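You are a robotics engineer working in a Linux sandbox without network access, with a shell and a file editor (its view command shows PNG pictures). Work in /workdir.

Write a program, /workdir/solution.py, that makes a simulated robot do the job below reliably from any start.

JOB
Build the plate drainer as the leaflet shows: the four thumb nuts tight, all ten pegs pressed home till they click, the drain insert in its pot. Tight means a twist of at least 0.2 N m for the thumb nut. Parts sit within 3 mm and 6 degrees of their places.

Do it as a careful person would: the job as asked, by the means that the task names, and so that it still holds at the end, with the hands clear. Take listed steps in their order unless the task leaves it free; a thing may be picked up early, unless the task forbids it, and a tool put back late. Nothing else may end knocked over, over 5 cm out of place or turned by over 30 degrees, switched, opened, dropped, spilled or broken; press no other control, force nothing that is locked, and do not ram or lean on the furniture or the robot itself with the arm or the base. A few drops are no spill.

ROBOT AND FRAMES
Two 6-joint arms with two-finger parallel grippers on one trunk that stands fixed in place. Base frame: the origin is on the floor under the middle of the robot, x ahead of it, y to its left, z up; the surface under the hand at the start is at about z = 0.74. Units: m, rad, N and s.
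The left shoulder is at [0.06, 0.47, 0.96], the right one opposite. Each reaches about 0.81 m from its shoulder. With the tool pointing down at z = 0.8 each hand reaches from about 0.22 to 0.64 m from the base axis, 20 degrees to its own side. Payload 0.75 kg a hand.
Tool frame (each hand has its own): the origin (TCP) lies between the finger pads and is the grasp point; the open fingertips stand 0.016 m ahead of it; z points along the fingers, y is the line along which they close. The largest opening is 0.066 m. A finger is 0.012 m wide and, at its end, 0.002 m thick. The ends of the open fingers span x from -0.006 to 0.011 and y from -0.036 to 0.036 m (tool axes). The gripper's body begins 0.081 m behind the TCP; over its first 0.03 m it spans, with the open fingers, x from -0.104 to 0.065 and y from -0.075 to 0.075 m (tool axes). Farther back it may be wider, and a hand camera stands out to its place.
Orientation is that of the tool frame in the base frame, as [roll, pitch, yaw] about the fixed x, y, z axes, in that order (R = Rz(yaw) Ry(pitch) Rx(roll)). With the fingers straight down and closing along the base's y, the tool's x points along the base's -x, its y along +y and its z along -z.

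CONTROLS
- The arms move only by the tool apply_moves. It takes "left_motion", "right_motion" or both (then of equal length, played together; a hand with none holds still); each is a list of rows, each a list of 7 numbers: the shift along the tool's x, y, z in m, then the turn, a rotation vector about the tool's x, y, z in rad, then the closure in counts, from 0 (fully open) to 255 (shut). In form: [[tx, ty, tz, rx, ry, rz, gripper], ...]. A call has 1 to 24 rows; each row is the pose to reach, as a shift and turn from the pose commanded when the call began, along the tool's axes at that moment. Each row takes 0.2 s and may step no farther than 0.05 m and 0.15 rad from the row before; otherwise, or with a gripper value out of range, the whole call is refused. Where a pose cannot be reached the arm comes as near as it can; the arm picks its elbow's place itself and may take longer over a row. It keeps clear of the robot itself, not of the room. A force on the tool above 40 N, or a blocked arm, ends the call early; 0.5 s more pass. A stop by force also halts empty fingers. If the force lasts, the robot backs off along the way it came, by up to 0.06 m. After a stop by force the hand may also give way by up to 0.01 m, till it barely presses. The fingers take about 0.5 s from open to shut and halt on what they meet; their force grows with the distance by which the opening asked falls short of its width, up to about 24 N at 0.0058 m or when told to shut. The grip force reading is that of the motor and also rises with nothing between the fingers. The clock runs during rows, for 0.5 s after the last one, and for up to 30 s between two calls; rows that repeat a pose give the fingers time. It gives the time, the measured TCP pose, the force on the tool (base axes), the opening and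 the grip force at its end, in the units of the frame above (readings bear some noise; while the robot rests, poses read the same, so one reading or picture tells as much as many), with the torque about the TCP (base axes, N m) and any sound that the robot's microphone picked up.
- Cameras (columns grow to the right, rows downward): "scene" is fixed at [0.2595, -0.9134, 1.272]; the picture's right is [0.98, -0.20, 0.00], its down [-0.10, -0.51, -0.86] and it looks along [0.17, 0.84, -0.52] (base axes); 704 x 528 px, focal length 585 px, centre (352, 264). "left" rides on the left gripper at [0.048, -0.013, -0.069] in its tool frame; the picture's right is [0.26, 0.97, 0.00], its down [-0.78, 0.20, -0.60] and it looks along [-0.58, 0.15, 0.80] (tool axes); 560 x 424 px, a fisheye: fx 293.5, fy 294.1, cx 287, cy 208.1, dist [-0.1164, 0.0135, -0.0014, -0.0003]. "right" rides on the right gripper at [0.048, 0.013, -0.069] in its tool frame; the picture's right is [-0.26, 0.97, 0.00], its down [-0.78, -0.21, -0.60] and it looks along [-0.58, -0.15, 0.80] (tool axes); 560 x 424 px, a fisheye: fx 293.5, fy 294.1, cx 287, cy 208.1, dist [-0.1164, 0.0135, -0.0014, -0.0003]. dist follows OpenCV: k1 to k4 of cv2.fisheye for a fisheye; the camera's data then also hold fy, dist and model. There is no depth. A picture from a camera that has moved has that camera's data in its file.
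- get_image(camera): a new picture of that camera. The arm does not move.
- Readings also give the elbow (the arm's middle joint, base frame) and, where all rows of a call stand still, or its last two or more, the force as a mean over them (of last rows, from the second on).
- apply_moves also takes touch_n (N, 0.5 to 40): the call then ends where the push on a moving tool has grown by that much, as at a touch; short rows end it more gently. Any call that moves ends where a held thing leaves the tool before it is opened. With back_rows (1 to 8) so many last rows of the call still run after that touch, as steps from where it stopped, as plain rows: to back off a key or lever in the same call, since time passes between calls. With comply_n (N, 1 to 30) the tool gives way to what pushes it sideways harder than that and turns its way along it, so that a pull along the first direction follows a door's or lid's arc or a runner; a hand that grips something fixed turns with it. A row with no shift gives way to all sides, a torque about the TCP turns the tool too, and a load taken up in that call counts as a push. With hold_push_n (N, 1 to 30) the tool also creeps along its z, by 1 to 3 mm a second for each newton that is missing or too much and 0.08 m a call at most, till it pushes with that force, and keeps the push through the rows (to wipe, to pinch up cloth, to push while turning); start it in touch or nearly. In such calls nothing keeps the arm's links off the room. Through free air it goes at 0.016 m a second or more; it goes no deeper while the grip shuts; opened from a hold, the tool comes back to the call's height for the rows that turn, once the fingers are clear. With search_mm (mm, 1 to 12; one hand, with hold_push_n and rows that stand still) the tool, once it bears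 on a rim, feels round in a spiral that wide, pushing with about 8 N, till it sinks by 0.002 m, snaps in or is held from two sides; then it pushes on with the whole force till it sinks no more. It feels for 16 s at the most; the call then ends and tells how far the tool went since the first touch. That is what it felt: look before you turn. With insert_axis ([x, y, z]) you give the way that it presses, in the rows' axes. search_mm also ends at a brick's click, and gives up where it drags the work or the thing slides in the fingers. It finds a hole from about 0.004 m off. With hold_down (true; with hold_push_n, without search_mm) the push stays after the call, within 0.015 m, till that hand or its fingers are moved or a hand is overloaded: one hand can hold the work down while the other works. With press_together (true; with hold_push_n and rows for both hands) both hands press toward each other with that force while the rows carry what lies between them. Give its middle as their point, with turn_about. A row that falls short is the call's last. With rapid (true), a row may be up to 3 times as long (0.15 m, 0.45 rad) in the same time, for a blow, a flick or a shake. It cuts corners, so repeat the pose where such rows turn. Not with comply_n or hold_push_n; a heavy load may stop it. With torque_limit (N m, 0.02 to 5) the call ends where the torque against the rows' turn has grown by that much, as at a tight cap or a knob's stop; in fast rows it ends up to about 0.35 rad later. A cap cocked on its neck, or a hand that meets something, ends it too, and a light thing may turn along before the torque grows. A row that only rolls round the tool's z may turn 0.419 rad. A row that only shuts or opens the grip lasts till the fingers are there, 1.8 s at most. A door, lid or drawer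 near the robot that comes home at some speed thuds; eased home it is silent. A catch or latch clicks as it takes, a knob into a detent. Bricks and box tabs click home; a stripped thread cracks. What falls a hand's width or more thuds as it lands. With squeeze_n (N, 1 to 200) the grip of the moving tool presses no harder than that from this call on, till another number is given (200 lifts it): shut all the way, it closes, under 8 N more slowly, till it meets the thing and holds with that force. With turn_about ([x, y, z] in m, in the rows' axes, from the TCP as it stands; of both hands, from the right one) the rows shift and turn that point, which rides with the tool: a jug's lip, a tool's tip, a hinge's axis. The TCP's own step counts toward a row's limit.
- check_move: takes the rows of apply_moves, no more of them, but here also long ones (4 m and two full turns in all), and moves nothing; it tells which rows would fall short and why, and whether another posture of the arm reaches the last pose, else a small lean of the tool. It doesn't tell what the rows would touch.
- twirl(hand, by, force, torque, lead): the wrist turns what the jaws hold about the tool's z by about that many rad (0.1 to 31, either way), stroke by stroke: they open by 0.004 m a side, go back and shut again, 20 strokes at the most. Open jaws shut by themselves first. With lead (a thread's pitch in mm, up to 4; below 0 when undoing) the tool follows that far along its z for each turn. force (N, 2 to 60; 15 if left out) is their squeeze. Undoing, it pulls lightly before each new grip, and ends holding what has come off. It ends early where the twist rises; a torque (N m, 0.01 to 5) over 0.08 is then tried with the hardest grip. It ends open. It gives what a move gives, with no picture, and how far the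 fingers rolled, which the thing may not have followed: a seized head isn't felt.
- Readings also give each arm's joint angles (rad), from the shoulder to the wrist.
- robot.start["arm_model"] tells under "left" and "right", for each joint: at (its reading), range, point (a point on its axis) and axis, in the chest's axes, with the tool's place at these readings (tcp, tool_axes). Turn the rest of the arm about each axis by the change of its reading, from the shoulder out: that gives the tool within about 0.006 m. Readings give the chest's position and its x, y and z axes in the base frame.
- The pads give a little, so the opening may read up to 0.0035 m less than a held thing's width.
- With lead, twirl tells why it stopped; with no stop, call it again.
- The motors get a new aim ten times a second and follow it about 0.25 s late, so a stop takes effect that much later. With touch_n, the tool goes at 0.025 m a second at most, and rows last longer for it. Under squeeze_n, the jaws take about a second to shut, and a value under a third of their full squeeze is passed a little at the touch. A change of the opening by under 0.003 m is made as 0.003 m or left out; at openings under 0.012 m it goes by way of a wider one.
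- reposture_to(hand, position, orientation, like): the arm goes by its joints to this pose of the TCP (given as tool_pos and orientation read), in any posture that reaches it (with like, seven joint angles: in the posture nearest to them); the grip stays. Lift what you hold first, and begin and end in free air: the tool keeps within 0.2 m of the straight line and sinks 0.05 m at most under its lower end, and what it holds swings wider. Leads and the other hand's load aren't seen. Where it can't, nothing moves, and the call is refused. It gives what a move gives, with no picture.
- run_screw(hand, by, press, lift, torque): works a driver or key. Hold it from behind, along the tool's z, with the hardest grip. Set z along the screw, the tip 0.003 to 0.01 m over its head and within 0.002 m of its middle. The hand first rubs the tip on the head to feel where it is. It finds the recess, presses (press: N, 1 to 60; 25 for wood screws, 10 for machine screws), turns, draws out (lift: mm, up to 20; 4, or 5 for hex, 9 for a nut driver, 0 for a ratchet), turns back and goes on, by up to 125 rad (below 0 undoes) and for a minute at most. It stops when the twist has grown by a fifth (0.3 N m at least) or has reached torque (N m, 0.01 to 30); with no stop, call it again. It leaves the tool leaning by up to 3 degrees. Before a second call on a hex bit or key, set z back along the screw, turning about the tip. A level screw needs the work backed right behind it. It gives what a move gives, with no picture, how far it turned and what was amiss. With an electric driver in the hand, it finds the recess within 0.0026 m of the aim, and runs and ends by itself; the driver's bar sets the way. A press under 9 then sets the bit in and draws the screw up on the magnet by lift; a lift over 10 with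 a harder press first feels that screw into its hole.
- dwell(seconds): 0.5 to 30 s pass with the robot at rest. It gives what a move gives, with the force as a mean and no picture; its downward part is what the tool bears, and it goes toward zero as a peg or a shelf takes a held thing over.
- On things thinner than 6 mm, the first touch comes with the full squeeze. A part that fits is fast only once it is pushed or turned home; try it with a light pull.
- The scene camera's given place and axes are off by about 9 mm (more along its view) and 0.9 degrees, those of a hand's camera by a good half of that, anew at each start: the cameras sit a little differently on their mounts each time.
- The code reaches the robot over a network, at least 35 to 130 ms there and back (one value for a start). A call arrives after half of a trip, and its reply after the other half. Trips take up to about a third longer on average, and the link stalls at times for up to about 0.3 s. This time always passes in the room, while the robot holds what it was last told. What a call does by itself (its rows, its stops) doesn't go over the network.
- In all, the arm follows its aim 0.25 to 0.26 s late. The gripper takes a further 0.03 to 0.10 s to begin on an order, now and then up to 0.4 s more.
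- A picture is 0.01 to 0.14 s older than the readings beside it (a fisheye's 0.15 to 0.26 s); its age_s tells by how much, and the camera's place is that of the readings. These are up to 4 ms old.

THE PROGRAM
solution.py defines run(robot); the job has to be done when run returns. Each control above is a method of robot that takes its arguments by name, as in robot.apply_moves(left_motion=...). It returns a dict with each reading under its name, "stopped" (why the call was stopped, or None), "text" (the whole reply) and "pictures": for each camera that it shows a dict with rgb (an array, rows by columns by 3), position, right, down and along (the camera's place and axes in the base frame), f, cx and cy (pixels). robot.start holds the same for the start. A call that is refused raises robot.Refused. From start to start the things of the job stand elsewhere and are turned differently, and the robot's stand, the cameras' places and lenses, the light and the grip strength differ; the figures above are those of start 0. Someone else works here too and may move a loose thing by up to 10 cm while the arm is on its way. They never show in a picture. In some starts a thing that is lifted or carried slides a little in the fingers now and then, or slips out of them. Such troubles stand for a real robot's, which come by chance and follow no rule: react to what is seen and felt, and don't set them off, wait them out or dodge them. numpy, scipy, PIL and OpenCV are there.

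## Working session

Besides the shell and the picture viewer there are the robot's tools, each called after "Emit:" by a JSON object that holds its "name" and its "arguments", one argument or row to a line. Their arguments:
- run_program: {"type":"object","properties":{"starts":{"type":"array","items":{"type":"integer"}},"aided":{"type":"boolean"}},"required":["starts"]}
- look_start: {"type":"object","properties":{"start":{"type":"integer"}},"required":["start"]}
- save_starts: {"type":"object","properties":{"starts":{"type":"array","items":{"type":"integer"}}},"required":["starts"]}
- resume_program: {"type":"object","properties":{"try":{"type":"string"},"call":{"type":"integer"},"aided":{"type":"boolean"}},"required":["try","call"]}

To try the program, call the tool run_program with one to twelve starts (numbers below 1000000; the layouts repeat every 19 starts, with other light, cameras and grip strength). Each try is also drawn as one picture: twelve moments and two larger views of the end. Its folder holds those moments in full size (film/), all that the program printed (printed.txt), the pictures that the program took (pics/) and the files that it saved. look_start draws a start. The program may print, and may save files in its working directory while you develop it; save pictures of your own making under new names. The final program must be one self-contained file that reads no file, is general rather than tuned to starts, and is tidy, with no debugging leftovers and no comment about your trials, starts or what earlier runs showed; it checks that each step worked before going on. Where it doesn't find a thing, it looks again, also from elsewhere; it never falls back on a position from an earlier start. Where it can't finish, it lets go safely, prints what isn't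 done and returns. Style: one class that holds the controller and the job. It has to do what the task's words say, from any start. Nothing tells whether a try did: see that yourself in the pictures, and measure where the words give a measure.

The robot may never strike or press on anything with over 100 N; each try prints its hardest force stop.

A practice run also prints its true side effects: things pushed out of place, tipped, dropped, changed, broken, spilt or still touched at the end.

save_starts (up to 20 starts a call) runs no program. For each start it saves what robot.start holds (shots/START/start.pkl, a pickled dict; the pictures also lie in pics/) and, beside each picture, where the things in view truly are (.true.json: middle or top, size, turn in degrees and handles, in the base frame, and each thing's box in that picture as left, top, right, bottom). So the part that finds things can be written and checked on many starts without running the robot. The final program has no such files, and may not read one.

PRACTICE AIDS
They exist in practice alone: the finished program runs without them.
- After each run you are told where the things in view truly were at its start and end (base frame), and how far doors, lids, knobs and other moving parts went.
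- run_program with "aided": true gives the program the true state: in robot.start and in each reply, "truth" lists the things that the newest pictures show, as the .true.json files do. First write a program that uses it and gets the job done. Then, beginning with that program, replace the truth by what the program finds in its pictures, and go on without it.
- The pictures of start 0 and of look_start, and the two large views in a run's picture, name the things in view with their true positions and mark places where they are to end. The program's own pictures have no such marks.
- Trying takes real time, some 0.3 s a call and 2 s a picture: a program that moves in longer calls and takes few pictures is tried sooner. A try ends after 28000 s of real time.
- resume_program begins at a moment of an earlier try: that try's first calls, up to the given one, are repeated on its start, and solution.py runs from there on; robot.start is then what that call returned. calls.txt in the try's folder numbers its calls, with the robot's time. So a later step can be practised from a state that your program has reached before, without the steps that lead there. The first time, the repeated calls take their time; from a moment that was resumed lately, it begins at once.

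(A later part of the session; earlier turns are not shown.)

```bash
cd /workdir; cat src/f_job.py
```

```text
# ---------------------------------------------------------------- the job

# The left hand's poses for the survey: x, y, z, yaw and tilt in degrees. The right mirrors them.
SURVEY = [(0.27, 0.15, 1.03, 0, 0), (0.40, 0.15, 1.00, 0, 0), (0.50, 0.15, 0.92, -20, 15),
          (0.42, 0.15, 0.90, -75, 25), (0.42, 0.19, 0.93, -140, 10), (0.42, 0.36, 0.97, -70, 10),
          (0.56, 0.40, 1.00, 0, 10), (0.56, 0.30, 0.98, 60, 0), (0.47, 0.15, 0.93, 80, -15),
          (0.47, 0.17, 0.93, 130, -28), (0.36, 0.30, 0.93, 20, 0), (0.42, 0.42, 1.02, 0, 0),
          (0.28, 0.40, 1.03, 0, 0)]
COUNTS = {"pot": 1, "peg": 10, "nut": 4, "rail": 2, "bearer": 2, "insert": 1, "board": 2}

# How far each joint stays from its aim while its angle falls, rests or rises, and its stiffness.
LAG = np.array([[2.6, 8.0, 14.0, 3.0, 5.0, 3.8], [0, 5.8, 5.5, 0, 0.5, 0],
                [-2.6, 3.5, -2.5, -3.0, -4.0, -3.8]]) / 1000
SAG = np.array([0.07, 0.035, 0.0])
STIFFNESS = np.array([100.0, 250.0, 230.0, 40.0, 130.0, 10.0])
DEAD = np.array([1.0, 1.2, 2.0, 3.0, 3.0, 3.0]) / 1000
ROLL_LIMIT = 2.85


def seats():
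    """Where each part goes on the base, in the leaflet's order, and how deep it sinks to get there."""
    def seat(name, kind, u, v, z, depth, yaw=0.0):
        return Record(name=name, kind=kind, pose=shift(u, v, z) @ spin(z=yaw), depth=depth)

    (left, far), (right, near) = STUDS[0], STUDS[3]
    middle, rows = (left + right) / 2, (("far", far), ("near", near))
    sides = (("right", right), ("left", left))
    return ([seat(f"{side} bearer", "bearer", u, 0, 0.014, 0.042, np.pi / 2) for side, u in sides]
            + [seat(f"{row} rail", "rail", middle, v, 0.031, 0.026) for row, v in rows]
            + [seat(f"{row} {side} nut", "nut", u, v, 0.047, 0.008) for side, u in sides for row, v in rows]
            + [seat(f"peg {number} of the {row} row", "peg", middle + u, v, 0.0685, 0.014)
               for row, v in rows for number, u in enumerate(PEG_HOLES, 1)]
            + [seat("pot", "pot", RING, 0, 0.046, 0.011), seat("insert", "insert", RING, 0, 0.059, 0.077)])


def raised(pose, height):
    return shift(z=height) @ pose


def between(start, goals, step, turn):
    """Evenly spaced poses along straight lines through the goals."""
    path = []
    for goal in goals:
        whole = gap(start, goal)
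        count = int(max(size(whole[:3]) / step, size(whole[3:]) / turn)) + 1
        path += [nudged(start, whole * (index + 1) / count) for index in range(count)]
        start = goal
    return path


def outside_base(pose, points):
    """How far points lie outside the footprint of a base that stands at a pose."""
    return (np.abs(carry(inverse(pose), points)[..., :2]) - (0.1675, 0.085)).max(-1)


class DrainerJob:
    """Controls both arms and builds the drainer."""

    def __init__(self, robot):
        self.robot = robot
        self.arms = [Record(name=name, side=side, shoulder=shift(0.06, side * 0.47, 0.96),
                            root=shift(0.06, side * 0.47, 0.96), offsets=np.zeros(6), mount=None,
                            learned=np.zeros((3, 6)), opening=0.066, held=None, in_step=False)
                     for name, side in (("left", 1), ("right", -1))]
        self.things, self.open_seats = [], seats()
        self.base = self.edge = self.ground = self.allowed = None
        self.heard = ""
        self.read(robot.start)

    # ------------------------------------------------------------ moving

    def read(self, reply):
        self.heard += str(reply.get("heard", ""))
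        for arm in self.arms:
            axes = Rotation.from_euler("xyz", reply[arm.name + "_orientation"]).as_matrix()
            arm.reading = frame(reply[arm.name + "_tool_pos"], axes)
            arm.joints = backward(inverse(arm.shoulder) @ arm.reading)[0][0]
            arm.pose = arm.root @ forward(arm.joints + arm.offsets)[0]
            arm.width = reply[arm.name + "_grip_width"]
            arm.twist = -np.dot(reply[arm.name + "_ft_torque"], arm.pose[:3, 2])
            if arm.held:
                arm.held.pose = arm.pose @ arm.in_hand
        return reply

    def reposture(self, arm, pose):
        """Goes to a pose by the joints, after which the commanded pose is known exactly."""
        joints = backward(inverse(arm.root) @ pose)[0][0] - arm.offsets
        arm.command = arm.shoulder @ forward(joints - self.lag(arm, joints, np.ones(6, int)))[0]
        arm.in_step = True
        self.read(self.robot.reposture_to(
            hand=arm.name, position=arm.command[:3, 3].tolist(),
            orientation=Rotation.from_matrix(arm.command[:3, :3]).as_euler("xyz").tolist()))

    def play(self, rows, **options):
        """Plays rows of six numbers per arm. Tells whether they all ran."""
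        motions = {}
        for arm, steps in rows:
            counts = round(255 * (1 - arm.opening / 0.066))
            motions[arm.name + "_motion"] = [[*map(float, step), counts] for step in steps]
        reply = self.read(self.robot.apply_moves(**motions, **options))
        done = not reply["stopped"] and "short by" not in reply["text"]
        for arm, steps in rows:
            arm.command = arm.command @ twist(steps[-1]) if done else arm.reading
        for arm in self.arms:
            arm.in_step &= done
        return done

    def send(self, plans):
        """Takes each arm through its commanded poses, in as many calls as that needs."""
        paths = [(arm, between(arm.command, commands, 0.049, 0.148)) for arm, commands in plans]
        count = max(len(path) for _, path in paths)
        paths = [(arm, path + path[-1:] * (count - len(path))) for arm, path in paths]
        return all(self.play([(arm, [gap(np.eye(4), inverse(arm.command) @ pose)
                                     for pose in path[first:first + 20]]) for arm, path in paths])
                   for first in range(0, count, 20))

    @staticmethod
    def lag(arm, joints, way):
        """How far the joints will stay from their aims, each falling (0), resting (1) or rising (2)."""
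        reach = UPPER_ARM * np.sin(joints[1] + CROOK) + FOREARM * np.sin(joints[1] + joints[2])
        lag = (LAG + arm.learned)[way, np.arange(6)]
        lag[1] += SAG[way[1]] * reach
        return lag

    def steer(self, arm, poses, push=0.0):
        """The commands that make a soft arm pass through true poses and end with a downward push."""
        passed, arm.way, aims = arm.joints, np.ones(6, int), []
        for joints in backward(inverse(arm.root) @ np.array(poses))[0] - arm.offsets:
            moved = np.abs(joints - passed) > DEAD
            arm.way = np.where(moved, np.where(joints > passed, 2, 0), arm.way)
            passed = np.where(moved, joints, passed)
            aims.append(joints - self.lag(arm, joints, arm.way))
        if push:
            pressed = arm.held.pose if arm.held else arm.pose
            point = carry(inverse(arm.pose), pressed[:3, 3])
            heights = (forward(joints + np.r_[np.zeros((1, 6)), np.eye(6)] * 1e-5) @ np.r_[point, 1])[:, 2]
            aims[-1] = aims[-1] - push * (heights[1:] - heights[0]) / 1e-5 / STIFFNESS
        return list(arm.shoulder @ forward(aims))

    def move(self, arm, goals, step=0.041, push=0.0, wait=1, free=True):
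        """Moves the tool along straight lines. In free air, the lag that is left is learned."""
        commands = self.steer(arm, between(arm.pose, goals, step, 0.135), push)
        done = self.send([(arm, commands + commands[-1:] * wait)])
        if done and free and wait:
            aim = backward(inverse(arm.shoulder) @ arm.command)[0][0]
            error = np.clip(arm.joints - aim - self.lag(arm, arm.joints, arm.way), -0.01, 0.01)
            arm.learned[arm.way, np.arange(6)] += 0.25 * error * (arm.way != 1)
            arm.learned[1] = (arm.learned[0] + arm.learned[2]) / 2
        return done

    def move_both(self, paths):
        plans = [(arm, self.steer(arm, path)) for arm, path in zip(self.arms, paths)]
        return self.send([(arm, commands + commands[-1:]) for arm, commands in plans])

    def settle(self, arm, goal, within):
        """Moves to a pose in free air, and corrects what is left over."""
        for _ in range(3):
            done = self.move(arm, [goal])
            if not done or size(arm.pose[:2, 3] - goal[:2, 3]) < within:
                break
        return done

    def grip(self, arm, opening):
        """Sets the fingers, with the arm at ease where it is."""
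        arm.opening = min(opening, 0.066)
        return self.send([(arm, self.steer(arm, [arm.pose]))]) and self.fingers_there(arm)

    def fingers_there(self, arm):
        if arm.opening and abs(arm.width - arm.opening) > 0.004:
            return self.play([(arm, [np.zeros(6)])])
        return True

    def land(self, without=None):
        return relief(self.ground, [thing for thing in self.things if thing is not without])

    def travel(self, arm, goal):
        """Goes to a tool pose over everything on the way, once the other arm has made room."""
        other = self.arms[arm is self.arms[0]]
        if size(other.pose[:2, 3] - other.root[:2, 3]) > 0.3:
            self.park(other)
        return self.cross(arm, goal)

    def cross(self, arm, goal):
        if not arm.in_step:
            self.reposture(arm, arm.pose)
        points = [BODY, fingers(max(arm.width, arm.opening))[::3]]
        if arm.held:
            points.append(carry(arm.in_hand, SKINS[arm.held.kind][::5]))
        return self.move(arm, route(arm, goal, self.land(arm.held), np.vstack(points)), step=0.044)

    def park(self, arm):
        self.cross(arm, frame((0.29, arm.side * 0.42, 1.02), pointing(0)))

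    # ------------------------------------------------------------ seeing

    def picture(self, arm):
        picture = self.robot.get_image(camera=arm.name)["pictures"][arm.name]
        rgb = cv2.GaussianBlur(picture["rgb"].astype(np.float32), (0, 0), 0.7)
        lens = {key: picture[key] for key in ("f", "fy", "cx", "cy", "dist")}
        rows, columns = np.indices(rgb.shape[:2])
        inside = np.hypot(columns - lens["cx"], rows - lens["cy"]) < 0.945 * lens["f"]
        blank = np.where(np.pad(inside[2:-2, 2:-2], 2), -9, 9).astype(np.float32)
        given = frame(picture["position"], squared([picture[key] for key in ("right", "down", "along")]))
        return Record(arm=arm, lens=lens, rgb=rgb, blank=blank, given=given, reading=arm.reading, width=arm.width)

    @staticmethod
    def register(view):
        """Works out where a view's camera truly was, and what the fingers hide in it."""
        arm = view.arm
        view.joints = backward(inverse(arm.shoulder) @ view.given @ inverse(arm.given_mount))[0][0]
        view.camera = arm.root @ forward(view.joints + arm.offsets)[0] @ arm.mount
        view.hand = view.blank.copy()
        for part in finger_shape(view.width):
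            paint(view.hand, view.lens, inverse(arm.mount), part, 9, 3)
        view.cover = view.hand
        return view

    def look(self, arm):
        return self.register(self.picture(arm))

    def survey(self):
        """Pictures of the whole table from both hands."""
        def pose(arm, x, y, z, yaw, tilt):
            return frame((x, arm.side * y, z), pointing(arm.side * np.radians(yaw), np.radians(tilt)))

        for arm in self.arms[::-1]:
            self.reposture(arm, pose(arm, *SURVEY[0]))
        views = []
        for stop in SURVEY:
            self.move_both([between(arm.pose, [pose(arm, *stop)], 0.04, 0.135) for arm in self.arms])
            views += [self.picture(arm) for arm in self.arms]
        return views

    def calibrate(self, views):
        """Finds the base, and the errors of both arms and their cameras from how they see it."""
        for arm in self.arms:
            own = [view for view in views if view.arm is arm]
            given = np.mean([inverse(view.reading) @ view.given for view in own], 0)
            arm.given_mount = frame(given[:3, 3], squared(given[:3, :3].T))
            arm.fingers = find_fingers(own, arm.given_mount).pose
            arm.mount = inverse(arm.fingers) @ arm.given_mount
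        base = None
        for doubt, reaches, enough in (([0.015] * 3 + [0.05] * 3, (20, 12, 6, 4), 0.68),
                                       ([0.004] * 3 + [0.015] * 3, (10, 6, 4), 0.6)):
            sightings = []
            for view in map(self.register, views):
                if abs(view.reading[1, 3]) < 0.38:
                    guess = base if base is not None else spot_base(
                        view, frame((0.52, 0, TABLE), rot(-UP * np.pi / 2)), 0.14, 0.4)
                    result = guess is not None and fit(SHAPES["base"], guess, [view], doubt, reaches)
                    if result and result.score > enough and result.count > 120:
                        sightings.append((view, result))
            if any(sum(view.arm is arm for view, _ in sightings) < 3 for arm in self.arms):
                raise LookupError("the drainer's base was not found")
            base = self.adjust(sightings)
        for view in views:
            self.register(view)
        self.base = Record(kind="base", pose=base, seat=None)

    def adjust(self, sightings):
        """Fits joint offsets, camera mounts and shoulder places so that all sightings of the base agree."""
        middle = np.median([result.pose for _, result in sightings], 0)
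        start = frame((*middle[:2, 3], TABLE), rot(UP * heading(middle[:, 0])))
        doubt = np.r_[0.02, 0.012, 0.015, 0.05, 0.04, 0.05, [0.006] * 3, [0.008] * 3, [0.003] * 6]
        weights = []
        for view, result in sightings:
            swing = lever(result.pose[:3, 3] - view.camera[:3, 3]) * ([0.0004] * 3 + [0.0015] * 3)
            weights.append(np.linalg.cholesky(np.linalg.inv(np.linalg.inv(result.info) + swing @ swing.T)).T)

        def misfit(values):
            base, misses = nudged(start, np.r_[values[36:38], 0, 0, 0, values[38]]), []
            for arm, own in zip(self.arms, values[:36].reshape(2, 18)):
                arm.offsets, arm.root = own[:6], arm.shoulder @ twist(own[12:])
                arm.mount = inverse(twist(own[6:12])) @ arm.given_mount
                misses += [own / doubt, gap(twist(own[6:12]), arm.fingers) / [7e-4, 7e-4, 1e-3, 3e-3, 4e-3, 3e-3]]
            tools = forward([view.joints + view.arm.offsets for view, _ in sightings])
            for (view, result), tool, weight in zip(sightings, tools, weights):
                camera = view.arm.root @ tool @ view.arm.mount
                misses.append(weight @ gap(result.pose, view.camera @ inverse(camera) @ base))
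            return np.concatenate(misses)

        values = np.concatenate([np.r_[arm.offsets, gap(np.eye(4), arm.fingers), np.zeros(6)]
                                 for arm in self.arms] + [np.zeros(3)])
        for loss in ("soft_l1", "cauchy"):
            values = least_squares(misfit, values, x_scale=0.01, loss=loss, f_scale=1.5, ftol=1e-4).x
        misfit(values)
        return nudged(start, np.r_[values[36:38], 0, 0, 0, values[38]])

    def take_stock(self, views):
        """Finds the parts, and maps the table with what stands fixed on and about it."""
        self.things = [self.base]
        for kind, count in COUNTS.items():
            self.things += discover(kind, count, views, self.things)
        pegs = [thing.pose[:3, 3] for thing in self.of_kind("peg")]
        middle = np.median(pegs, 0)[1] + 0.305 if pegs else 0.0
        self.edge, slope, foot = table_bounds(views, middle)
        ahead, aside = GRID_X - self.edge, GRID_Y - middle
        leaflet = np.clip(1.9 * (GRID_X - foot - slope * GRID_Y + 0.003), 0, 0.26) * (np.abs(aside) < 0.225)
        basket = 0.15 * ((ahead > 0.265) & (aside < -0.49))
        stand = 0.1 * (GRID_X < 0.195)
        holders = np.zeros(GRID_X.shape)
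        for x, y, _ in pegs:
            holders[(np.abs(GRID_X - x) < 0.013) & (np.abs(GRID_Y - y) < 0.024)] = 0.034
        self.ground = TABLE + np.maximum.reduce([leaflet, basket, stand, holders])
        self.allowed = (ahead > 0.015) & (ahead < 0.45) & (np.abs(aside) < 0.58) & (self.ground == TABLE)

    def of_kind(self, kind):
        return [thing for thing in self.things if thing.kind == kind]

    def sight(self, thing, view, doubt, reaches=(10, 6, 4)):
        """Fits a known thing anew in a view."""
        cover_up(view, [other for other in self.things if other is not thing and other.kind != "board"])
        return fit(SHAPES[thing.kind], thing.pose, [view], doubt, reaches)

    def sight_base(self, view):
        """The base's pose as this view has it. What lies on the base is moved along with it."""
        result = self.sight(self.base, view, [0.003, 0.003, 0.001, 0.004, 0.004, 0.02], (14, 8, 4))
        if result.score < 0.6:
            view.cover = view.hand
            guesses = [self.base.pose] + [spot_base(view, self.base.pose, 0.11, 0.4)] * (not view.arm.held)
            cover_up(view, [thing for thing in self.things if thing.kind in HOLDS])
            others = [fit(SHAPES["base"], guess, [view], [0.01, 0.01, 0.002, 0.01, 0.01, 0.05], (24, 12, 6, 4))
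                      for guess in guesses if guess is not None]
            result = max([result] + [other for other in others if other.count > 100], key=lambda some: some.score)
            if result.score < 0.5:
                return None
        self.shift_base(frame((*result.pose[:2, 3], TABLE), rot(UP * heading(result.pose[:, 0]))))
        return result.pose

    def shift_base(self, pose):
        old = self.base.pose
        for thing in self.things:
            if outside_base(old, thing.pose[:3, 3]) < 0 and all(thing is not arm.held for arm in self.arms):
                thing.pose = pose @ inverse(old) @ thing.pose

    def sight_loose(self, thing, view):
        """Checks that a loose part lies where it was, and refines its pose."""
        tilt = 0.015 if lean(thing.pose) < 0.03 else 0.06
        result = self.sight(thing, view, [0.003, 0.003, 0.0015, tilt, tilt, 0.04], (14, 8, 4))
        found = result.score > 0.38 and result.count > 20
        if found:
            thing.pose = result.pose
        return found

    def sight_held(self, arm, view):
        """Refines where the held part lies in the hand. Tells whether it was seen there."""
        own = Record(lens=view.lens, rgb=view.rgb, cover=view.hand, camera=arm.mount)
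        parts, doubt = SHAPES[arm.held.kind], [0.002, 0.0007, 0.002, 0.02, 0.06, 0.02]
        best = None
        for x, z, pitch in [(0, 0, 0)] + list(product((-0.004, 0.004), (0, 0.006), (-0.12, 0.12))):
            guess = shift(x, 0, z) @ spin(y=pitch) @ arm.in_hand
            result = fit(parts, guess, [own], doubt, (16, 8, 4), about=np.array([0.003, 0, 0.008]))
            if best is None or result.score > best.score + 0.03:
                best = result
            if best.score > 0.6:
                break
        if best.score > 0.3:
            arm.in_hand = best.pose
            arm.held.pose = arm.pose @ arm.in_hand
        return best.score > 0.3

    def look_round(self, place):
        """Pictures of a place from three sides."""
        arm = min(self.arms, key=lambda arm: size(place[:2] - arm.root[:2, 3]))
        outward = place[:2] - arm.root[:2, 3]
        over = arm.root[:2, 3] + unit(outward) * np.clip(size(outward), 0.25, 0.57)
        land, views = self.land(), []
        arm.opening = 0.066
        for turn in (-1.5, 0, 1.5):
            poses = np.array([frame((*over, z), pointing(heading(outward) + turn, 0.2, heading(outward)))
                              for z in (0.9, 0.94, 0.98, 1.02)])
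            clear = clearance(land.wide, poses, np.r_[BODY, fingers(0.066)]) > 0.03
            self.travel(arm, poses[np.argmax(clear) if clear.any() else -1])
            views.append(self.look(arm))
        return views

    def search(self, kind, last_seen):
        """Looks for a part of a kind that is not accounted for: where it last was, then everywhere."""
        places = [np.array([self.edge + ahead, y]) for ahead in (0.1, 0.27) for y in (-0.45, -0.15, 0.15, 0.45)]
        views = []
        for place in [last_seen[:2]] + sorted(places, key=lambda place: size(place - last_seen[:2])):
            views = views[-6:] + self.look_round(place)
            found = discover(kind, 1, views, self.things)
            if found:
                self.things += found
                return
        raise LookupError(f"a {kind} was not found")

    def find_again(self, thing):
        self.things = [other for other in self.things if other is not thing]
        self.search(thing.kind, thing.pose[:3, 3])

    # ------------------------------------------------------------ handling

    def holding(self, arm):
        """Whether the fingers still hold their part. If they don't, it is looked for."""
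        if not arm.held or arm.width > arm.hold.width - 0.0055:
            return bool(arm.held)
        thing, arm.held = arm.held, None
        self.grip(arm, 0.03)
        self.find_again(thing)
        return False

    def pick(self, thing, way):
        """Takes a part up and sees how it lies in the hand."""
        arm = way.arm
        arm.opening = 0.066 if thing.kind != "peg" else 0.05
        self.travel(arm, raised(thing.pose @ way.tool, 0.042))
        if not self.sight_loose(thing, self.look(arm)):
            self.find_again(thing)
            return False
        tool = thing.pose @ way.tool
        arm.opening = way.grip.opening
        self.settle(arm, raised(tool, 0.03), 0.0015)
        if not (self.move(arm, [tool], step=0.012, free=False) and self.grip(arm, 0)
                and abs(arm.width - way.grip.width + 0.0015) < 0.0045):
            self.let_go(arm, way.grip.opening)
            self.find_again(thing)
            return False
        slip = carry(inverse(arm.pose), tool[:3, 3]) * [1, 0, 1]
        arm.held, arm.hold, arm.in_hand = thing, way.grip, shift(*slip) @ way.held
        self.move(arm, [raised(arm.pose, 0.04 if thing.kind == "peg" else 0.025)], step=0.008, free=False)
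        return self.holding(arm)

    def let_go(self, arm, opening):
        """Opens the fingers and draws them back."""
        arm.held = None
        self.grip(arm, opening)
        back = arm.pose @ shift(z=-0.015)
        self.move(arm, [back, raised(back, 0.03)], step=0.015)

    def put_down(self, arm, released, rested):
        """Sets the held part down at a pose, and sees how it has come to rest."""
        thing = arm.held
        tool = released @ inverse(arm.in_hand)
        self.travel(arm, raised(tool, 0.025))
        if not self.holding(arm):
            return
        self.sight_held(arm, self.look(arm))
        pose = resting(thing.kind, released[:3, 3], tool[:3, :3] @ arm.in_hand[:3, :3],
                       underside(thing.kind, released))
        self.move(arm, [pose @ inverse(arm.in_hand)], step=0.008, free=False)
        thing.pose = frame((*thing.pose[:2, 3], rested[2, 3]), rested[:3, :3])
        self.let_go(arm, arm.hold.width + 0.016)
        if not self.sight_loose(thing, self.look(arm)):
            self.find_again(thing)

    def best_staging(self, thing, takes, ends, keep_out=False):
        """The best of the promising ways to put a part down that pass a full check."""
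        land, passed = self.land(thing), []
        for plan in staging(self.arms, thing, takes, ends, land, self.allowed & ~np.bool_(keep_out))[:1500]:
            take = plan.take
            if any(size(plan.rested[:3, 3] - other.rested[:3, 3]) < 0.01 and other.total < np.inf for other in passed):
                continue
            plan.total = plan.cost + cheapest(take.arm, plan.released @ inverse(take.held)[None],
                                              take.grip.width + 0.016, land)[0]
            if plan.total < np.inf:
                then = ways(self.arms, thing.kind, plan.rested, land, lambda arm: ends[arm.name], True)
                plan.total += then[0].cost if then else 30 if plan.direct else 0
                passed.append(plan)
                if len(passed) == 8:
                    break
        return min(passed, key=lambda plan: plan.total, default=None)

    def restage(self, thing, ends, keep_out=False):
        """Moves a part to a better place, and rights it as far as one grip allows."""
        takes = ways(self.arms, thing.kind, thing.pose, self.land(), lambda arm: GRIPS[thing.kind], True)
        plan = self.best_staging(thing, takes, ends, keep_out) if takes else None
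        if plan is None:
            self.find_again(thing)
        elif self.pick(thing, plan.take):
            self.put_down(plan.take.arm, plan.released, plan.rested)

    def set_aside(self, arm, ends):
        """Puts the held part down where it can be taken afresh."""
        take = Record(arm=arm, grip=arm.hold, held=arm.in_hand, cost=0.0)
        plan = self.best_staging(arm.held, [take], ends)
        if plan is None:
            raise LookupError(f"no room to put a {arm.held.kind} down")
        self.put_down(arm, plan.released, plan.rested)

    # ------------------------------------------------------------ drawing the base near

    def work_place(self):
        """Where the base is in reach of both upright hands: at the table's edge, between the boards."""
        boards = np.vstack([carry(board.pose, SKINS["board"][::7]) for board in self.of_kind("board")] + [UP * 9 + 9])
        poses = [frame((max(self.edge + 0.09, 0.38), y, TABLE), rot(-UP * np.pi / 2))
                 for y in np.arange(-0.06, 0.06, 0.002)]
        return max(poses, key=lambda pose: min(outside_base(pose, boards).min(), 0.008)
                   - 0.2 * abs(pose[1, 3] + 0.015))

    def bring_base(self):
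        """Clears the way, and slides the base to the work place."""
        goal = self.work_place()
        for _ in range(16):
            miss = gap(self.base.pose, goal)
            if size(miss[:2]) < 0.008 and abs(miss[5]) < 0.05:
                return
            path = [self.base.pose] + between(self.base.pose, [goal], 0.02, 0.04)
            margins = [(min(outside_base(pose, carry(thing.pose, SKINS[thing.kind][::5])).min() for pose in path), thing)
                       for thing in self.things if thing.kind in HOLDS and thing.kind != "peg"]
            margin, nearest = min(margins, key=lambda pair: pair[0])
            holds = margin > 0.006 and self.rim_holds(path)
            if holds:
                self.drag(goal, holds)
                continue
            if margin > 0.006:
                nearest = min(margins, key=lambda pair: pair[0] - 0.08 * (pair[1].kind in ("pot", "insert")))[1]
            grid = np.dstack([GRID_X, GRID_Y, GRID_X])
            sweep = np.min([outside_base(pose, grid) for pose in path], 0)
            seat = next(seat for seat in self.open_seats if seat.kind == nearest.kind)
            self.restage(nearest, endings(self.arms, seat.kind, goal @ seat.pose, relief(self.ground, [])),
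                         sweep < (0.12 if nearest.kind in ("pot", "insert") else 0.025))
        raise LookupError("the base could not be drawn near")

    def rim_holds(self, path):
        """For each arm, a tool pose on its own half of the base's near rim that is free all along a path."""
        holds, land = [], self.land(self.base)
        for arm in self.arms:
            tools = np.array([shift(-arm.side * u, -0.083, 0.0105) @ spin(z=end) @ spin(y=tilt) @ frame(axes=DOWN)
                              @ shift(-0.004, 0, -0.0145)
                              for u in np.arange(0.09, 0.145, 0.01) for end in (0, np.pi)
                              for tilt in (0, 0.15, -0.15, 0.3, -0.3, -0.45)])
            cost = np.array([0 if (arm.side * carry(tool, BODY)[:, 0]).max() < -0.018 else np.inf for tool in tools])
            for pose in path[::2] + path[-1:]:
                free = ((clearance(land.wide, pose @ tools, BODY) > 0.008)
                        & (clearance(land.tight, pose @ tools, fingers(0.02)[::2]) > 0))
                cost = np.maximum(cost, np.where(free, strain(arm, pose @ tools), np.inf))
            if cost.min() == np.inf:
                return None
            holds.append(tools[cost.argmin()])
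        return holds

    def drag(self, goal, holds):
        """Slides the base by its near rim, with one hand toward each end."""
        for arm, hold in zip(self.arms, holds):
            arm.opening = 0.05
            self.cross(arm, raised(self.base.pose @ hold, 0.05))
        for arm, hold in zip(self.arms, holds):
            expected = self.base.pose
            seen = self.sight_base(self.look(arm))
            if seen is None or size(gap(expected, seen)[:2]) > 0.012:
                self.let_go_both()
                return self.find_base()
            arm.opening = 0.02
            self.settle(arm, raised(seen @ hold, 0.02), 0.002)
            self.move(arm, [seen @ hold], step=0.008, free=False)
        for arm in self.arms:
            self.grip(arm, 0)
        path = between(self.base.pose, [goal], 0.012, 0.03)
        self.move_both([[pose @ inverse(self.base.pose) @ arm.pose for pose in path] for arm in self.arms])
        self.shift_base(goal)
        self.let_go_both()
        return self.find_base()

    def let_go_both(self):
        for arm in self.arms:
            self.grip(arm, max(arm.opening, 0.02))
        self.move_both([between(arm.pose, [raised(arm.pose, 0.07)], 0.02, 0.1) for arm in self.arms])

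    def find_base(self):
        if all(self.sight_base(self.look(arm)) is None for arm in self.arms):
            if all(self.sight_base(view) is None for view in self.look_round(self.base.pose[:3, 3])):
                raise LookupError("the base was lost from sight")
```

```bash
cd /workdir; cat src/g_fit.py; cat dev/harness.py; cat build.py
```

```text
    # ------------------------------------------------------------ fitting parts

    def aim(self, seat, view):
        """A seat's pose as a view has it, from the part that receives the new one."""
        base = self.sight_base(view)
        if base is None:
            return None
        goal = base @ seat.pose
        hosts = [thing for thing in self.of_kind({"peg": "rail", "insert": "pot"}.get(seat.kind)) if thing.seat]
        if hosts:
            host = min(hosts, key=lambda thing: size(thing.pose[:3, 3] - goal[:3, 3]))
            guess = Record(kind=host.kind, pose=base @ host.seat.pose)
            cover_up(view, [thing for thing in self.things if thing is not host and thing.kind != "board"])
            result = fit(SHAPES[host.kind], guess.pose, [view], [0.001, 0.001, 0.0007, 0.01, 0.005, 0.005], (8, 4))
            if result.score > 0.4:
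                goal = result.pose @ inverse(host.seat.pose) @ seat.pose
        return goal

    def tool_for(self, arm, goal, near):
        """The tool pose, nearest to a given one, that puts the held part at a goal."""
        kind, part = arm.held.kind, near @ arm.in_hand
        if kind == "nut":
            axes = rot(np.cross(near[:3, 2], -UP)) @ near[:3, :3]
            return frame(goal[:3, 3] - axes @ arm.in_hand[:3, 3], axes)
        if kind in ROUND:
            axes = Rotation.align_vectors([goal[:3, 2]], [part[:3, 2]])[0].as_matrix() @ part[:3, :3]
            return frame(goal[:3, 3], axes) @ inverse(arm.in_hand)
        return goal @ spin(z=np.pi * (goal[:3, 0] @ part[:3, 0] < 0)) @ inverse(arm.in_hand)

    def feel_round(self, arm, inner, outer):
        """Circles the part over its seat in a widening spiral, by the wrist alone."""
        angles = np.arange(1, 13) * 2 * np.pi / 5.6
        radii = np.linspace(inner, outer, 12) / size(arm.in_hand[:3, 3] + UP * HAND)
        centre = arm.command
        self.send([(arm, [centre @ shift(z=-HAND) @ spin(r * np.cos(a), r * np.sin(a)) @ shift(z=HAND)
                          for r, a in zip(radii, angles)] + [centre])])

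    def enter(self, arm, seat, tool):
        """Lowers the held part onto its seat and feels for the way in. Tells whether it went in."""
        mouth = raised(tool, seat.depth)
        self.move(arm, [raised(mouth, 0.002), raised(mouth, -0.005)], step=0.004, free=False)
        for inner, outer in ((0.001, 0.003), (0.003, 0.006), (0, 0)):
            if arm.pose[2, 3] < mouth[2, 3] - (0.0018 if seat.kind == "nut" else 0.0028):
                return True
            if outer:
                self.feel_round(arm, inner, outer)
                self.send([(arm, [raised(arm.command, -0.001)] * 2)])
        return False

    def sink(self, arm, tool, within=0.0025):
        """Slides a part that has found its way in down to its seat. Tells whether it got there."""
        for _ in range(4):
            down = frame((*arm.pose[:2, 3], tool[2, 3] - 0.002), tool[:3, :3])
            self.move(arm, [down], step=0.005, free=False)
            if arm.pose[2, 3] < tool[2, 3] + within:
                return True
            self.feel_round(arm, 0.001, 0.003)
        return arm.pose[2, 3] < tool[2, 3] + within

    def roll(self, arm, angle, step=0.41, lead=0.0, **options):
        count = int(abs(angle) / step) + 1
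        return self.play([(arm, np.outer(np.arange(1, count + 1) / count, [0, 0, lead * angle, 0, 0, angle]))],
                         **options)

    def screw(self, arm, tool):
        """Runs the held nut down its stud, stroke by stroke, and tightens it."""
        arm.held = None
        for _ in range(12):
            if not self.roll(arm, ROLL_LIMIT - arm.joints[5], lead=0.00015, torque_limit=0.25):
                return True
            self.grip(arm, 0.036)
            self.roll(arm, -ROLL_LIMIT - arm.joints[5])
            self.grip(arm, 0)
        return False

    def press(self, arm, tool):
        """Pushes the held peg down ever harder till it clicks."""
        self.heard = ""
        for push in (5, 10, 15, 20, 25):
            down = frame((*arm.pose[:2, 3], min(arm.pose[2, 3] - 0.002, tool[2, 3])), arm.pose[:3, :3])
            self.move(arm, [down], step=0.004, push=push, wait=2, free=False)
            if "click" in self.heard:
                return True
        return False

    def fit_in(self, arm, seat, ends):
        """Brings the held part to its seat and makes it fast there."""
        thing, kind = arm.held, seat.kind
        goal = self.base.pose @ seat.pose
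        tools = goal @ TURNINGS[kind] @ inverse(arm.in_hand)
        cost, index = cheapest(arm, tools, arm.hold.width + 0.002, self.land(thing))
        if cost == np.inf:
            return self.set_aside(arm, ends)
        tool = self.tool_for(arm, goal, tools[index])
        if kind in ROUND:
            self.travel(arm, raised(tool, seat.depth + 0.008))
        else:
            inward = goal[:3, 1] * np.sign(goal[:3, 1] @ (self.base.pose[:3, 3] - goal[:3, 3]))
            self.travel(arm, frame(0.035 * inward) @ raised(tool, seat.depth + 0.015))
            if self.holding(arm):
                view = self.look(arm)
                self.sight_held(arm, view)
                self.sight_base(view)
                tool = self.tool_for(arm, self.base.pose @ seat.pose, tool)
                self.move(arm, [raised(tool, seat.depth + 0.008)])
        for _ in range(8):
            if not self.holding(arm):
                return None
            view = self.look(arm)
            goal = self.aim(seat, view) if self.sight_held(arm, view) else None
            if goal is None:
                break
            tool = self.tool_for(arm, goal, tool)
            miss = gap(arm.pose, tool)
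            if size(miss[:2]) < 0.005 and size(miss[3:]) < 0.07 and self.enter(arm, seat, tool):
                if {"nut": self.screw, "peg": self.press}.get(kind, self.sink)(arm, tool):
                    thing.pose = goal
                    self.let_go(arm, arm.hold.width + 0.012)
                    self.reposture(arm, arm.pose)
                    return self.confirm(arm, thing, seat)
            self.move(arm, [raised(arm.pose, tool[2, 3] + seat.depth + 0.008 - arm.pose[2, 3]),
                            raised(tool, seat.depth + 0.008)], step=0.008, free=False)
        return self.holding(arm) and self.set_aside(arm, ends)

    def confirm(self, arm, thing, seat):
        """Sees that a part that has been let go sits in its place."""
        view = self.look(arm)
        goal = self.aim(seat, view)
        if goal is not None:
            thing.pose = goal
            result = self.sight(thing, view, [0.002, 0.002, 0.002, 0.03, 0.03, 0.02], (10, 6, 4))
            if result.score > 0.35 and size(result.pose[:3, 3] - goal[:3, 3]) < 0.003:
                thing.pose, thing.seat = self.base.pose @ seat.pose, seat
                return True
        return self.find_again(thing)

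    def install(self, seat):
        """Fills one seat, with whichever part of its kind is handiest."""
        kind = seat.kind
        for _ in range(8):
            loose = [thing for thing in self.of_kind(kind) if not thing.seat]
            if not loose:
                self.search(kind, self.base.pose[:3, 3])
                continue
            land = self.land()
            ends = endings(self.arms, kind, self.base.pose @ seat.pose, land)
            loose.sort(key=lambda thing: size(thing.pose[:2, 3] - self.base.pose[:2, 3]))
            options = [(way, thing) for thing in loose[:4]
                       for way in ways(self.arms, kind, thing.pose, land, lambda arm: ends[arm.name], True)[:1]]
            if options:
                way, thing = min(options, key=lambda option: option[0].cost)
                if self.pick(thing, way) and self.fit_in(way.arm, seat, ends):
                    return
            else:
                self.restage(min(loose, key=lambda thing: lean(thing.pose)), ends)
        raise LookupError(f"the {seat.name} could not be fitted")

    def prepare(self):
        views = self.survey()
        self.calibrate(views)
        self.read(self.robot.dwell(seconds=0.5))
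        self.take_stock(views)

    def run(self):
        try:
            self.prepare()
            self.bring_base()
            while self.open_seats:
                self.install(self.open_seats[0])
                self.open_seats.pop(0)
        except (LookupError, self.robot.Refused) as trouble:
            print(f"Stopped: {trouble}. Not done:", ", ".join(seat.name for seat in self.open_seats))
        for arm in self.arms:
            self.park(arm)


def run(robot):
    DrainerJob(robot).run()


# ======== development harness (not part of the final file)
import os, pickle, zlib, time, traceback
LOG = []
np.set_printoptions(precision=4, suppress=True, linewidth=220)
OUT = open("log.txt", "w", buffering=1)
S = Record(n=0, t=0.0, depth=0, looks=[], truth=None, job=None, calls=[], t0=time.time())
def say(*a): OUT.write("  " * S.depth + " ".join(map(str, a)) + "\n")
def mm(v): return "(" + ",".join("%.1f" % (1000 * x) for x in v) + ")"
def brief(a):
    if isinstance(a, Record):
        if hasattr(a, "side"): return a.name
        if hasattr(a, "depth"): return a.name
        if hasattr(a, "kind"): return "%s@%s l%d" % (a.kind, mm(a.pose[:3, 3]), np.degrees(lean(a.pose)))
        if hasattr(a, "grip"): return "%s a%.2f r%.1f o%.0f c%.1f" % (a.arm.name, a.grip.family[1], a.grip.family[0], a.grip.opening * 1000, a.cost)
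        return "."
    if isinstance(a, np.ndarray): return mm(a[:3, 3]) + "l%d" % np.degrees(lean(a)) if a.shape == (4, 4) else str(a) if a.size < 7 else "."
    if isinstance(a, (list, dict, tuple)): return "."
    if isinstance(a, float): return "%.4g" % a
    return str(a)
class Proxy:
    def __init__(s, robot): s._r = robot; s.start = robot.start; s.Refused = robot.Refused
    def __getattr__(s, name):
        def call(**kw):
            try: r = getattr(s._r, name)(**kw)
            except s.Refused as e:
                say("REFUSED", name, e); raise
            S.n += 1
            if "truth" in r: S.truth = r["truth"]
            if "time_s" in r and name != "get_image":
                S.t = r["time_s"]; hs = [h for h in ("left", "right") if h + "_motion" in kw or kw.get("hand") == h]
                o = "#%d %.1f %s" % (S.n, S.t, name[:3])
                for h in hs:
                    arm = S.job.arms[h == "right"]; P = frame(r[h + "_tool_pos"], Rotation.from_euler("xyz", r[h + "_orientation"]).as_matrix())
                    q, st = backward(inverse(arm.shoulder) @ P); T = arm.root @ forward(q[0] + arm.offsets)[0]
                    o += " %s%s %s s%.3f q5=%.2f F%s Tz%.2f w%.1f" % (h[0].upper(), len(kw.get(h + "_motion", [])), mm(T[:3, 3]), st[0], q[0][5], np.round(r[h + "_wrist_force"]).astype(int).tolist(), np.dot(r[h + "_ft_torque"], P[:3, 2]), 1000 * r[h + "_grip_width"])
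                if r.get("stopped"): o += " STOP " + str(r["stopped"])[:150]
                if "short by" in r["text"]: o += " SHORT " + r["text"][max(r["text"].find("short by") - 40, 0):][:160].replace("\n", " ")
                if r.get("heard"): o += " HEARD " + str(r["heard"])
                say(o); S.calls.append((S.n, name, kw, {k: v for k, v in r.items() if k not in ("pictures", "truth")}))
            return r
        return call
_fit = fit
def fit(parts, pose, views, *a, **k):
    r = _fit(parts, pose, views, *a, **k)
    if S.looks and len(views) == 1 and views[0].rgb is S.rgb:
        kind = next((k for k, v in SHAPES.items() if v is parts), None)
        S.looks[-1]["fits"].append(dict(kind=kind, guess=pose, pose=r.pose, score=r.score, count=r.count, camera=views[0].camera, scores=r.scores))
    return r
S.rgb = None
def dump():
    pickle.dump(dict(looks=S.looks, calls=S.calls), open("looks.pkl", "wb"))
class Dev(DrainerJob):
    def picture(s, arm):
        v = DrainerJob.picture(s, arm); S.rgb = v.rgb
        S.looks.append(dict(n=S.n, arm=arm.name, lens=v.lens, given=v.given, reading=v.reading, width=v.width, truth=S.truth, fits=[]))
        return v
    def look(s, arm):
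        v = DrainerJob.look(s, arm)
        S.looks[-1].update(camera=v.camera, mount=arm.mount, pose=arm.pose, held=arm.held and (arm.held.kind, arm.in_hand), things=[(t.kind, t.pose, t.seat and t.seat.name, t is arm.held) for t in s.things])
        say("look #%d" % S.n); return v
    def checkpoint(s):
        os.makedirs("ck", exist_ok=True)
        open("ck/%d.pkl" % S.n, "wb").write(zlib.compress(pickle.dumps({k: v for k, v in vars(s).items() if k != "robot"}), 1)); dump()
        say("CHECKPOINT", S.n, "t %.0f wall %.0f" % (S.t, time.time() - S.t0))
def traced(name, short):
    inner = getattr(Dev, name)
    def outer(s, *a, **k):
        head = name + " " + " ".join(x for x in map(brief, a) if x != ".")
        if name in ("install", "bring_base") or (name in CFG.get("ck", ())): s.checkpoint()
        if name == "install" and (CFG.get("stop") and CFG["stop"] in a[0].name): raise LookupError("dev stop")
        if name == "install" and any(x in a[0].name for x in CFG.get("skip", ())): return
        if not short: say(">", head)
        f0 = len(S.looks[-1]["fits"]) if S.looks else 0; l0 = len(S.looks)
        S.depth += 1
        try: r = inner(s, *a, **k)
        finally: S.depth -= 1
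        if short:
            fits = S.looks[-1]["fits"][f0:] if len(S.looks) == l0 and l0 else []
            best = max(fits, key=lambda f: f["score"], default=None)
            say("-", head, "=", brief(r), "" if not best else "[%d fits s%.2f n%d d%s r%s]" % (len(fits), best["score"], best["count"], mm(gap(fits[0]["guess"], best["pose"])[:3]), mm(gap(fits[0]["guess"], best["pose"])[3:])))
        else: say("<", name, brief(r))
        return r
    setattr(Dev, name, outer)
for n in "bring_base install pick put_down restage set_aside drag find_base fit_in enter sink screw tighten press seat_peg confirm find_again search let_go prepare feel_round travel".split():
    if hasattr(Dev, n): traced(n, False)
for n in "sight_base sight_loose sight_held aim holding".split():
    if hasattr(Dev, n): traced(n, True)
def run(robot):
    p = Proxy(robot)
    if CFG.get("resume"):
        job = Dev.__new__(Dev); vars(job).update(pickle.loads(zlib.decompress(open(CFG["resume"], "rb").read()))); job.robot = p
        S.n = int(os.path.basename(CFG["resume"])[:-4]); job.prepare = lambda: None
        if len(job.open_seats) < len(seats()) or CFG.get("nodrag"): job.bring_base = lambda: None
    else: job = Dev(p)
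    S.job = job
    try:
        if CFG.get("script"): exec(open(CFG["script"]).read(), {**globals(), "job": job})
        else: job.run()
    except Exception:
        say(traceback.format_exc()); print(traceback.format_exc()[-700:])
    dump(); print("calls %d sim %.0f wall %.0f" % (S.n, S.t, time.time() - S.t0))
import sys,glob
src=''.join(open(f).read() for f in sorted(glob.glob('/workdir/src/*.py')))
if sys.argv[1:]!=['final']:
    cfg=eval('dict(%s)'%','.join(sys.argv[1:]))
    src+='\n\nCFG = %r\n'%cfg+open('/workdir/dev/harness.py').read()
compile(src,'solution.py','exec'); open('/workdir/solution.py','w').write(src); print(len(src.splitlines()),'lines')
```

```bash
cd /workdir; cat ex/nut.py; cat ex/peck.py; cat dev/lg; cat dev/ed.py; ls runs
```

```text
arm=next(a for a in job.arms if a.held); seat=job.open_seats[0]; thing=arm.held; kind=seat.kind
goal=job.base.pose@seat.pose; tools=goal@TURNINGS[kind]@inverse(arm.in_hand)
cost,index=cheapest(arm,tools,arm.hold.width+.002,job.land(thing)); tool=job.tool_for(arm,goal,tools[index])
job.travel(arm,raised(tool,.03))
def relook():
    global tool,goal
    v=job.look(arm); job.sight_held(arm,v); goal=job.aim(seat,v); tool=job.tool_for(arm,goal,tool)
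job.move(arm,[raised(tool,.016)],step=.006); relook()
out=unit((tool[:3,3]-arm.root[:3,3])*[1,1,0]); tan=np.cross(UP,out); B=np.array([out,tan,UP])
def err(): g=gap(tool,arm.pose); return mm(B@g[:3])+' r'+mm(g[3:])
for off in (4,-4,3,-3,2,-2,1,-1,0,0):
    start=frame(off*.001*tan)@tool
    job.move(arm,[raised(start,.015),raised(start,.010),raised(start,.004)],step=.003,free=False)
    print(off,err())
    if off or 1:
        job.move(arm,[raised(arm.pose,tool[2,3]+.016-arm.pose[2,3])],step=.004,free=False); print('   up',err())
    if off in(-3,-1): relook()
job.move(arm,[raised(tool,.015),raised(tool,.010),raised(tool,.004)],step=.003,free=False); print('on',err())
def tz(): return np.dot(S.calls[-1][3][arm.name+'_ft_torque'],arm.pose[:3,2])
def at(z,roll):
    # command for the tool on the stud's axis with the wrist at a roll
    p=frame((*goal[:2,3],z),arm.pose[:3,:3]); p=frame(p[:3,3],rot(np.cross(p[:3,2],-UP))@p[:3,:3])
    return p
job.roll(arm,ROLL_LIMIT-arm.joints[5],lead=.00015); print('first',err(),tz())
arm.held=None; dz=tool[2,3]-goal[2,3]
for k in range(9):
    job.grip(arm,.036); job.roll(arm,-ROLL_LIMIT-arm.joints[5])
    v=job.look(arm); base=job.sight_base(v); goal=base@seat.pose
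    thing.pose=frame((*goal[:2,3],thing.pose[2,3]-.0009)); r=job.sight(thing,v,[.001,.001,.001,.01,.01,.01]); thing.pose=r.pose
    print(k,'nut rel goal',mm(r.pose[:3,3]-goal[:3,3]),'s%.2f'%r.score,'base',mm(base[:3,3]),[t['centre'] for t in S.truth if t['name']=='thumb nut' and t['centre'][2]>.78])
    arm.opening=0; job.move(arm,[at(r.pose[2,3]+dz,0)],free=False); print('   grip',err(),'w%.1f'%(arm.width*1000))
    if r.pose[2,3]-goal[2,3]>.0022:
        ok=job.roll(arm,ROLL_LIMIT-arm.joints[5],lead=.00015,torque_limit=.2); print('   fast',ok,err(),'%.2f q %.2f'%(tz(),arm.joints[5]))
        if not ok: break
    else:
        o=[]
        for j in range(18):
            job.roll(arm,.3,step=.16,lead=.00015); o.append('%.2f:%.2f'%(arm.joints[5],tz()))
            if tz()<-.4: break
        print('   slow',' '.join(o),err())
        if tz()<-.4: break
job.checkpoint()
for j in range(8):
    job.roll(arm,.1,step=.06); print('more %.3f %.2f'%(arm.joints[5],tz()),job.heard)
arm=next(a for a in job.arms if a.held); seat=job.open_seats[0]; thing=arm.held; kind=seat.kind
goal=job.base.pose@seat.pose; tools=goal@TURNINGS[kind]@inverse(arm.in_hand)
cost,index=cheapest(arm,tools,arm.hold.width+.002,job.land(thing)); tool=job.tool_for(arm,goal,tools[index])
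inward=goal[:3,1]*np.sign(goal[:3,1]@(job.base.pose[:3,3]-goal[:3,3]))
rng=np.random.default_rng(1)
for rep in range(4):
    job.travel(arm,frame(.035*inward)@raised(tool,seat.depth+.015)); v=job.look(arm); job.sight_held(arm,v); job.sight_base(v)
    tool=job.tool_for(arm,job.base.pose@seat.pose,tool); mouth=raised(tool,seat.depth)
    out=unit((mouth[:3,3]-arm.root[:3,3])*[1,1,0]); tan=np.cross(UP,out); B=np.array([out,tan,UP])
    job.move(arm,[raised(mouth,.008)])
    def err(): g=gap(mouth,arm.pose); return mm(B@g[:3])+' r'+mm(g[3:])
    for k in range(8):
        mode=k%4
        if mode in(0,1):
            start=frame(-.0015*out*mode)@mouth
            job.move(arm,[raised(start,.006),raised(start,.001),raised(frame(.001*out*mode)@start,-.004)],step=.003,free=False); e0=''
        else:
            start=frame(-.0015*out*(mode-2))@mouth
            job.move(arm,[raised(start,.007),raised(start,.0025)],step=.004); e0=err()
            miss=(start[:3,3]-arm.pose[:3,3])*[1,1,0]
            job.move(arm,[raised(start,.0005),raised(frame(.001*out*(mode-2))@start,-.004)],step=.003,free=False)
        print(rep,mode,e0,'->',err(),'IN' if arm.pose[2,3]<mouth[2,3]-.002 else '')
        job.move(arm,[raised(arm.pose,mouth[2,3]+.005-arm.pose[2,3])],step=.004,free=False)
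#!/bin/bash
# lg RUN FROMPATTERN [lines] : compact log
awk -v p="$2" '$0~p{f=1} f' /workdir/runs/$1/log.txt | grep -v -e '^ *<' -e '- holding.*True' -e '> travel' -e '> let_go' -e '> feel_round' -e '^ *look #' -e '- aim' | sed 's/^ *//; s/ app / /; s/ q5=/ q/; s/, /,/g' | cut -c1-${4:-150} | head -${3:-60}
import glob
def rep(old,new,count=1):
    fs=[f for f in glob.glob('/workdir/src/*.py') if old in open(f).read()]
    assert len(fs)==1,('files',fs,old[:80]); s=open(fs[0]).read(); assert s.count(old)==count,(s.count(old),old[:80]); open(fs[0],'w').write(s.replace(old,new))
def between(start,end,new):
    """replace from `start` up to (not including) `end`"""
    fs=[f for f in glob.glob('/workdir/src/*.py') if start in open(f).read()]
    assert len(fs)==1,('files',fs,start[:80]); s=open(fs[0]).read(); assert s.count(start)==1,start; i=s.index(start); j=s.index(end,i+len(start)) if end else len(s); open(fs[0],'w').write(s[:i]+new+s[j:])
002_start0
003_start0
003_start1
003_start2
003_start3
003_start4
003_start5
004_start0
004_start1
004_start13
004_start16
005_start15
005_start6
005_start9
006_start13
007_start13
007_start32
008_start13
009_start13
010_start13
011_start13
012_start13
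013_start13
014_start13
015_start13
016_start13
017_start13
018_start19
018_start20
018_start21
018_start22
018_start23
018_start24
018_start25
018_start26
018_start27
018_start28
019_start29
019_start30
019_start31
019_start33
019_start34
019_start35
019_start36
019_start37
020_start19
020_start21
020_start22
020_start23
021_start19
021_start21
021_start23
021_start26
022_start26
023_start19
```

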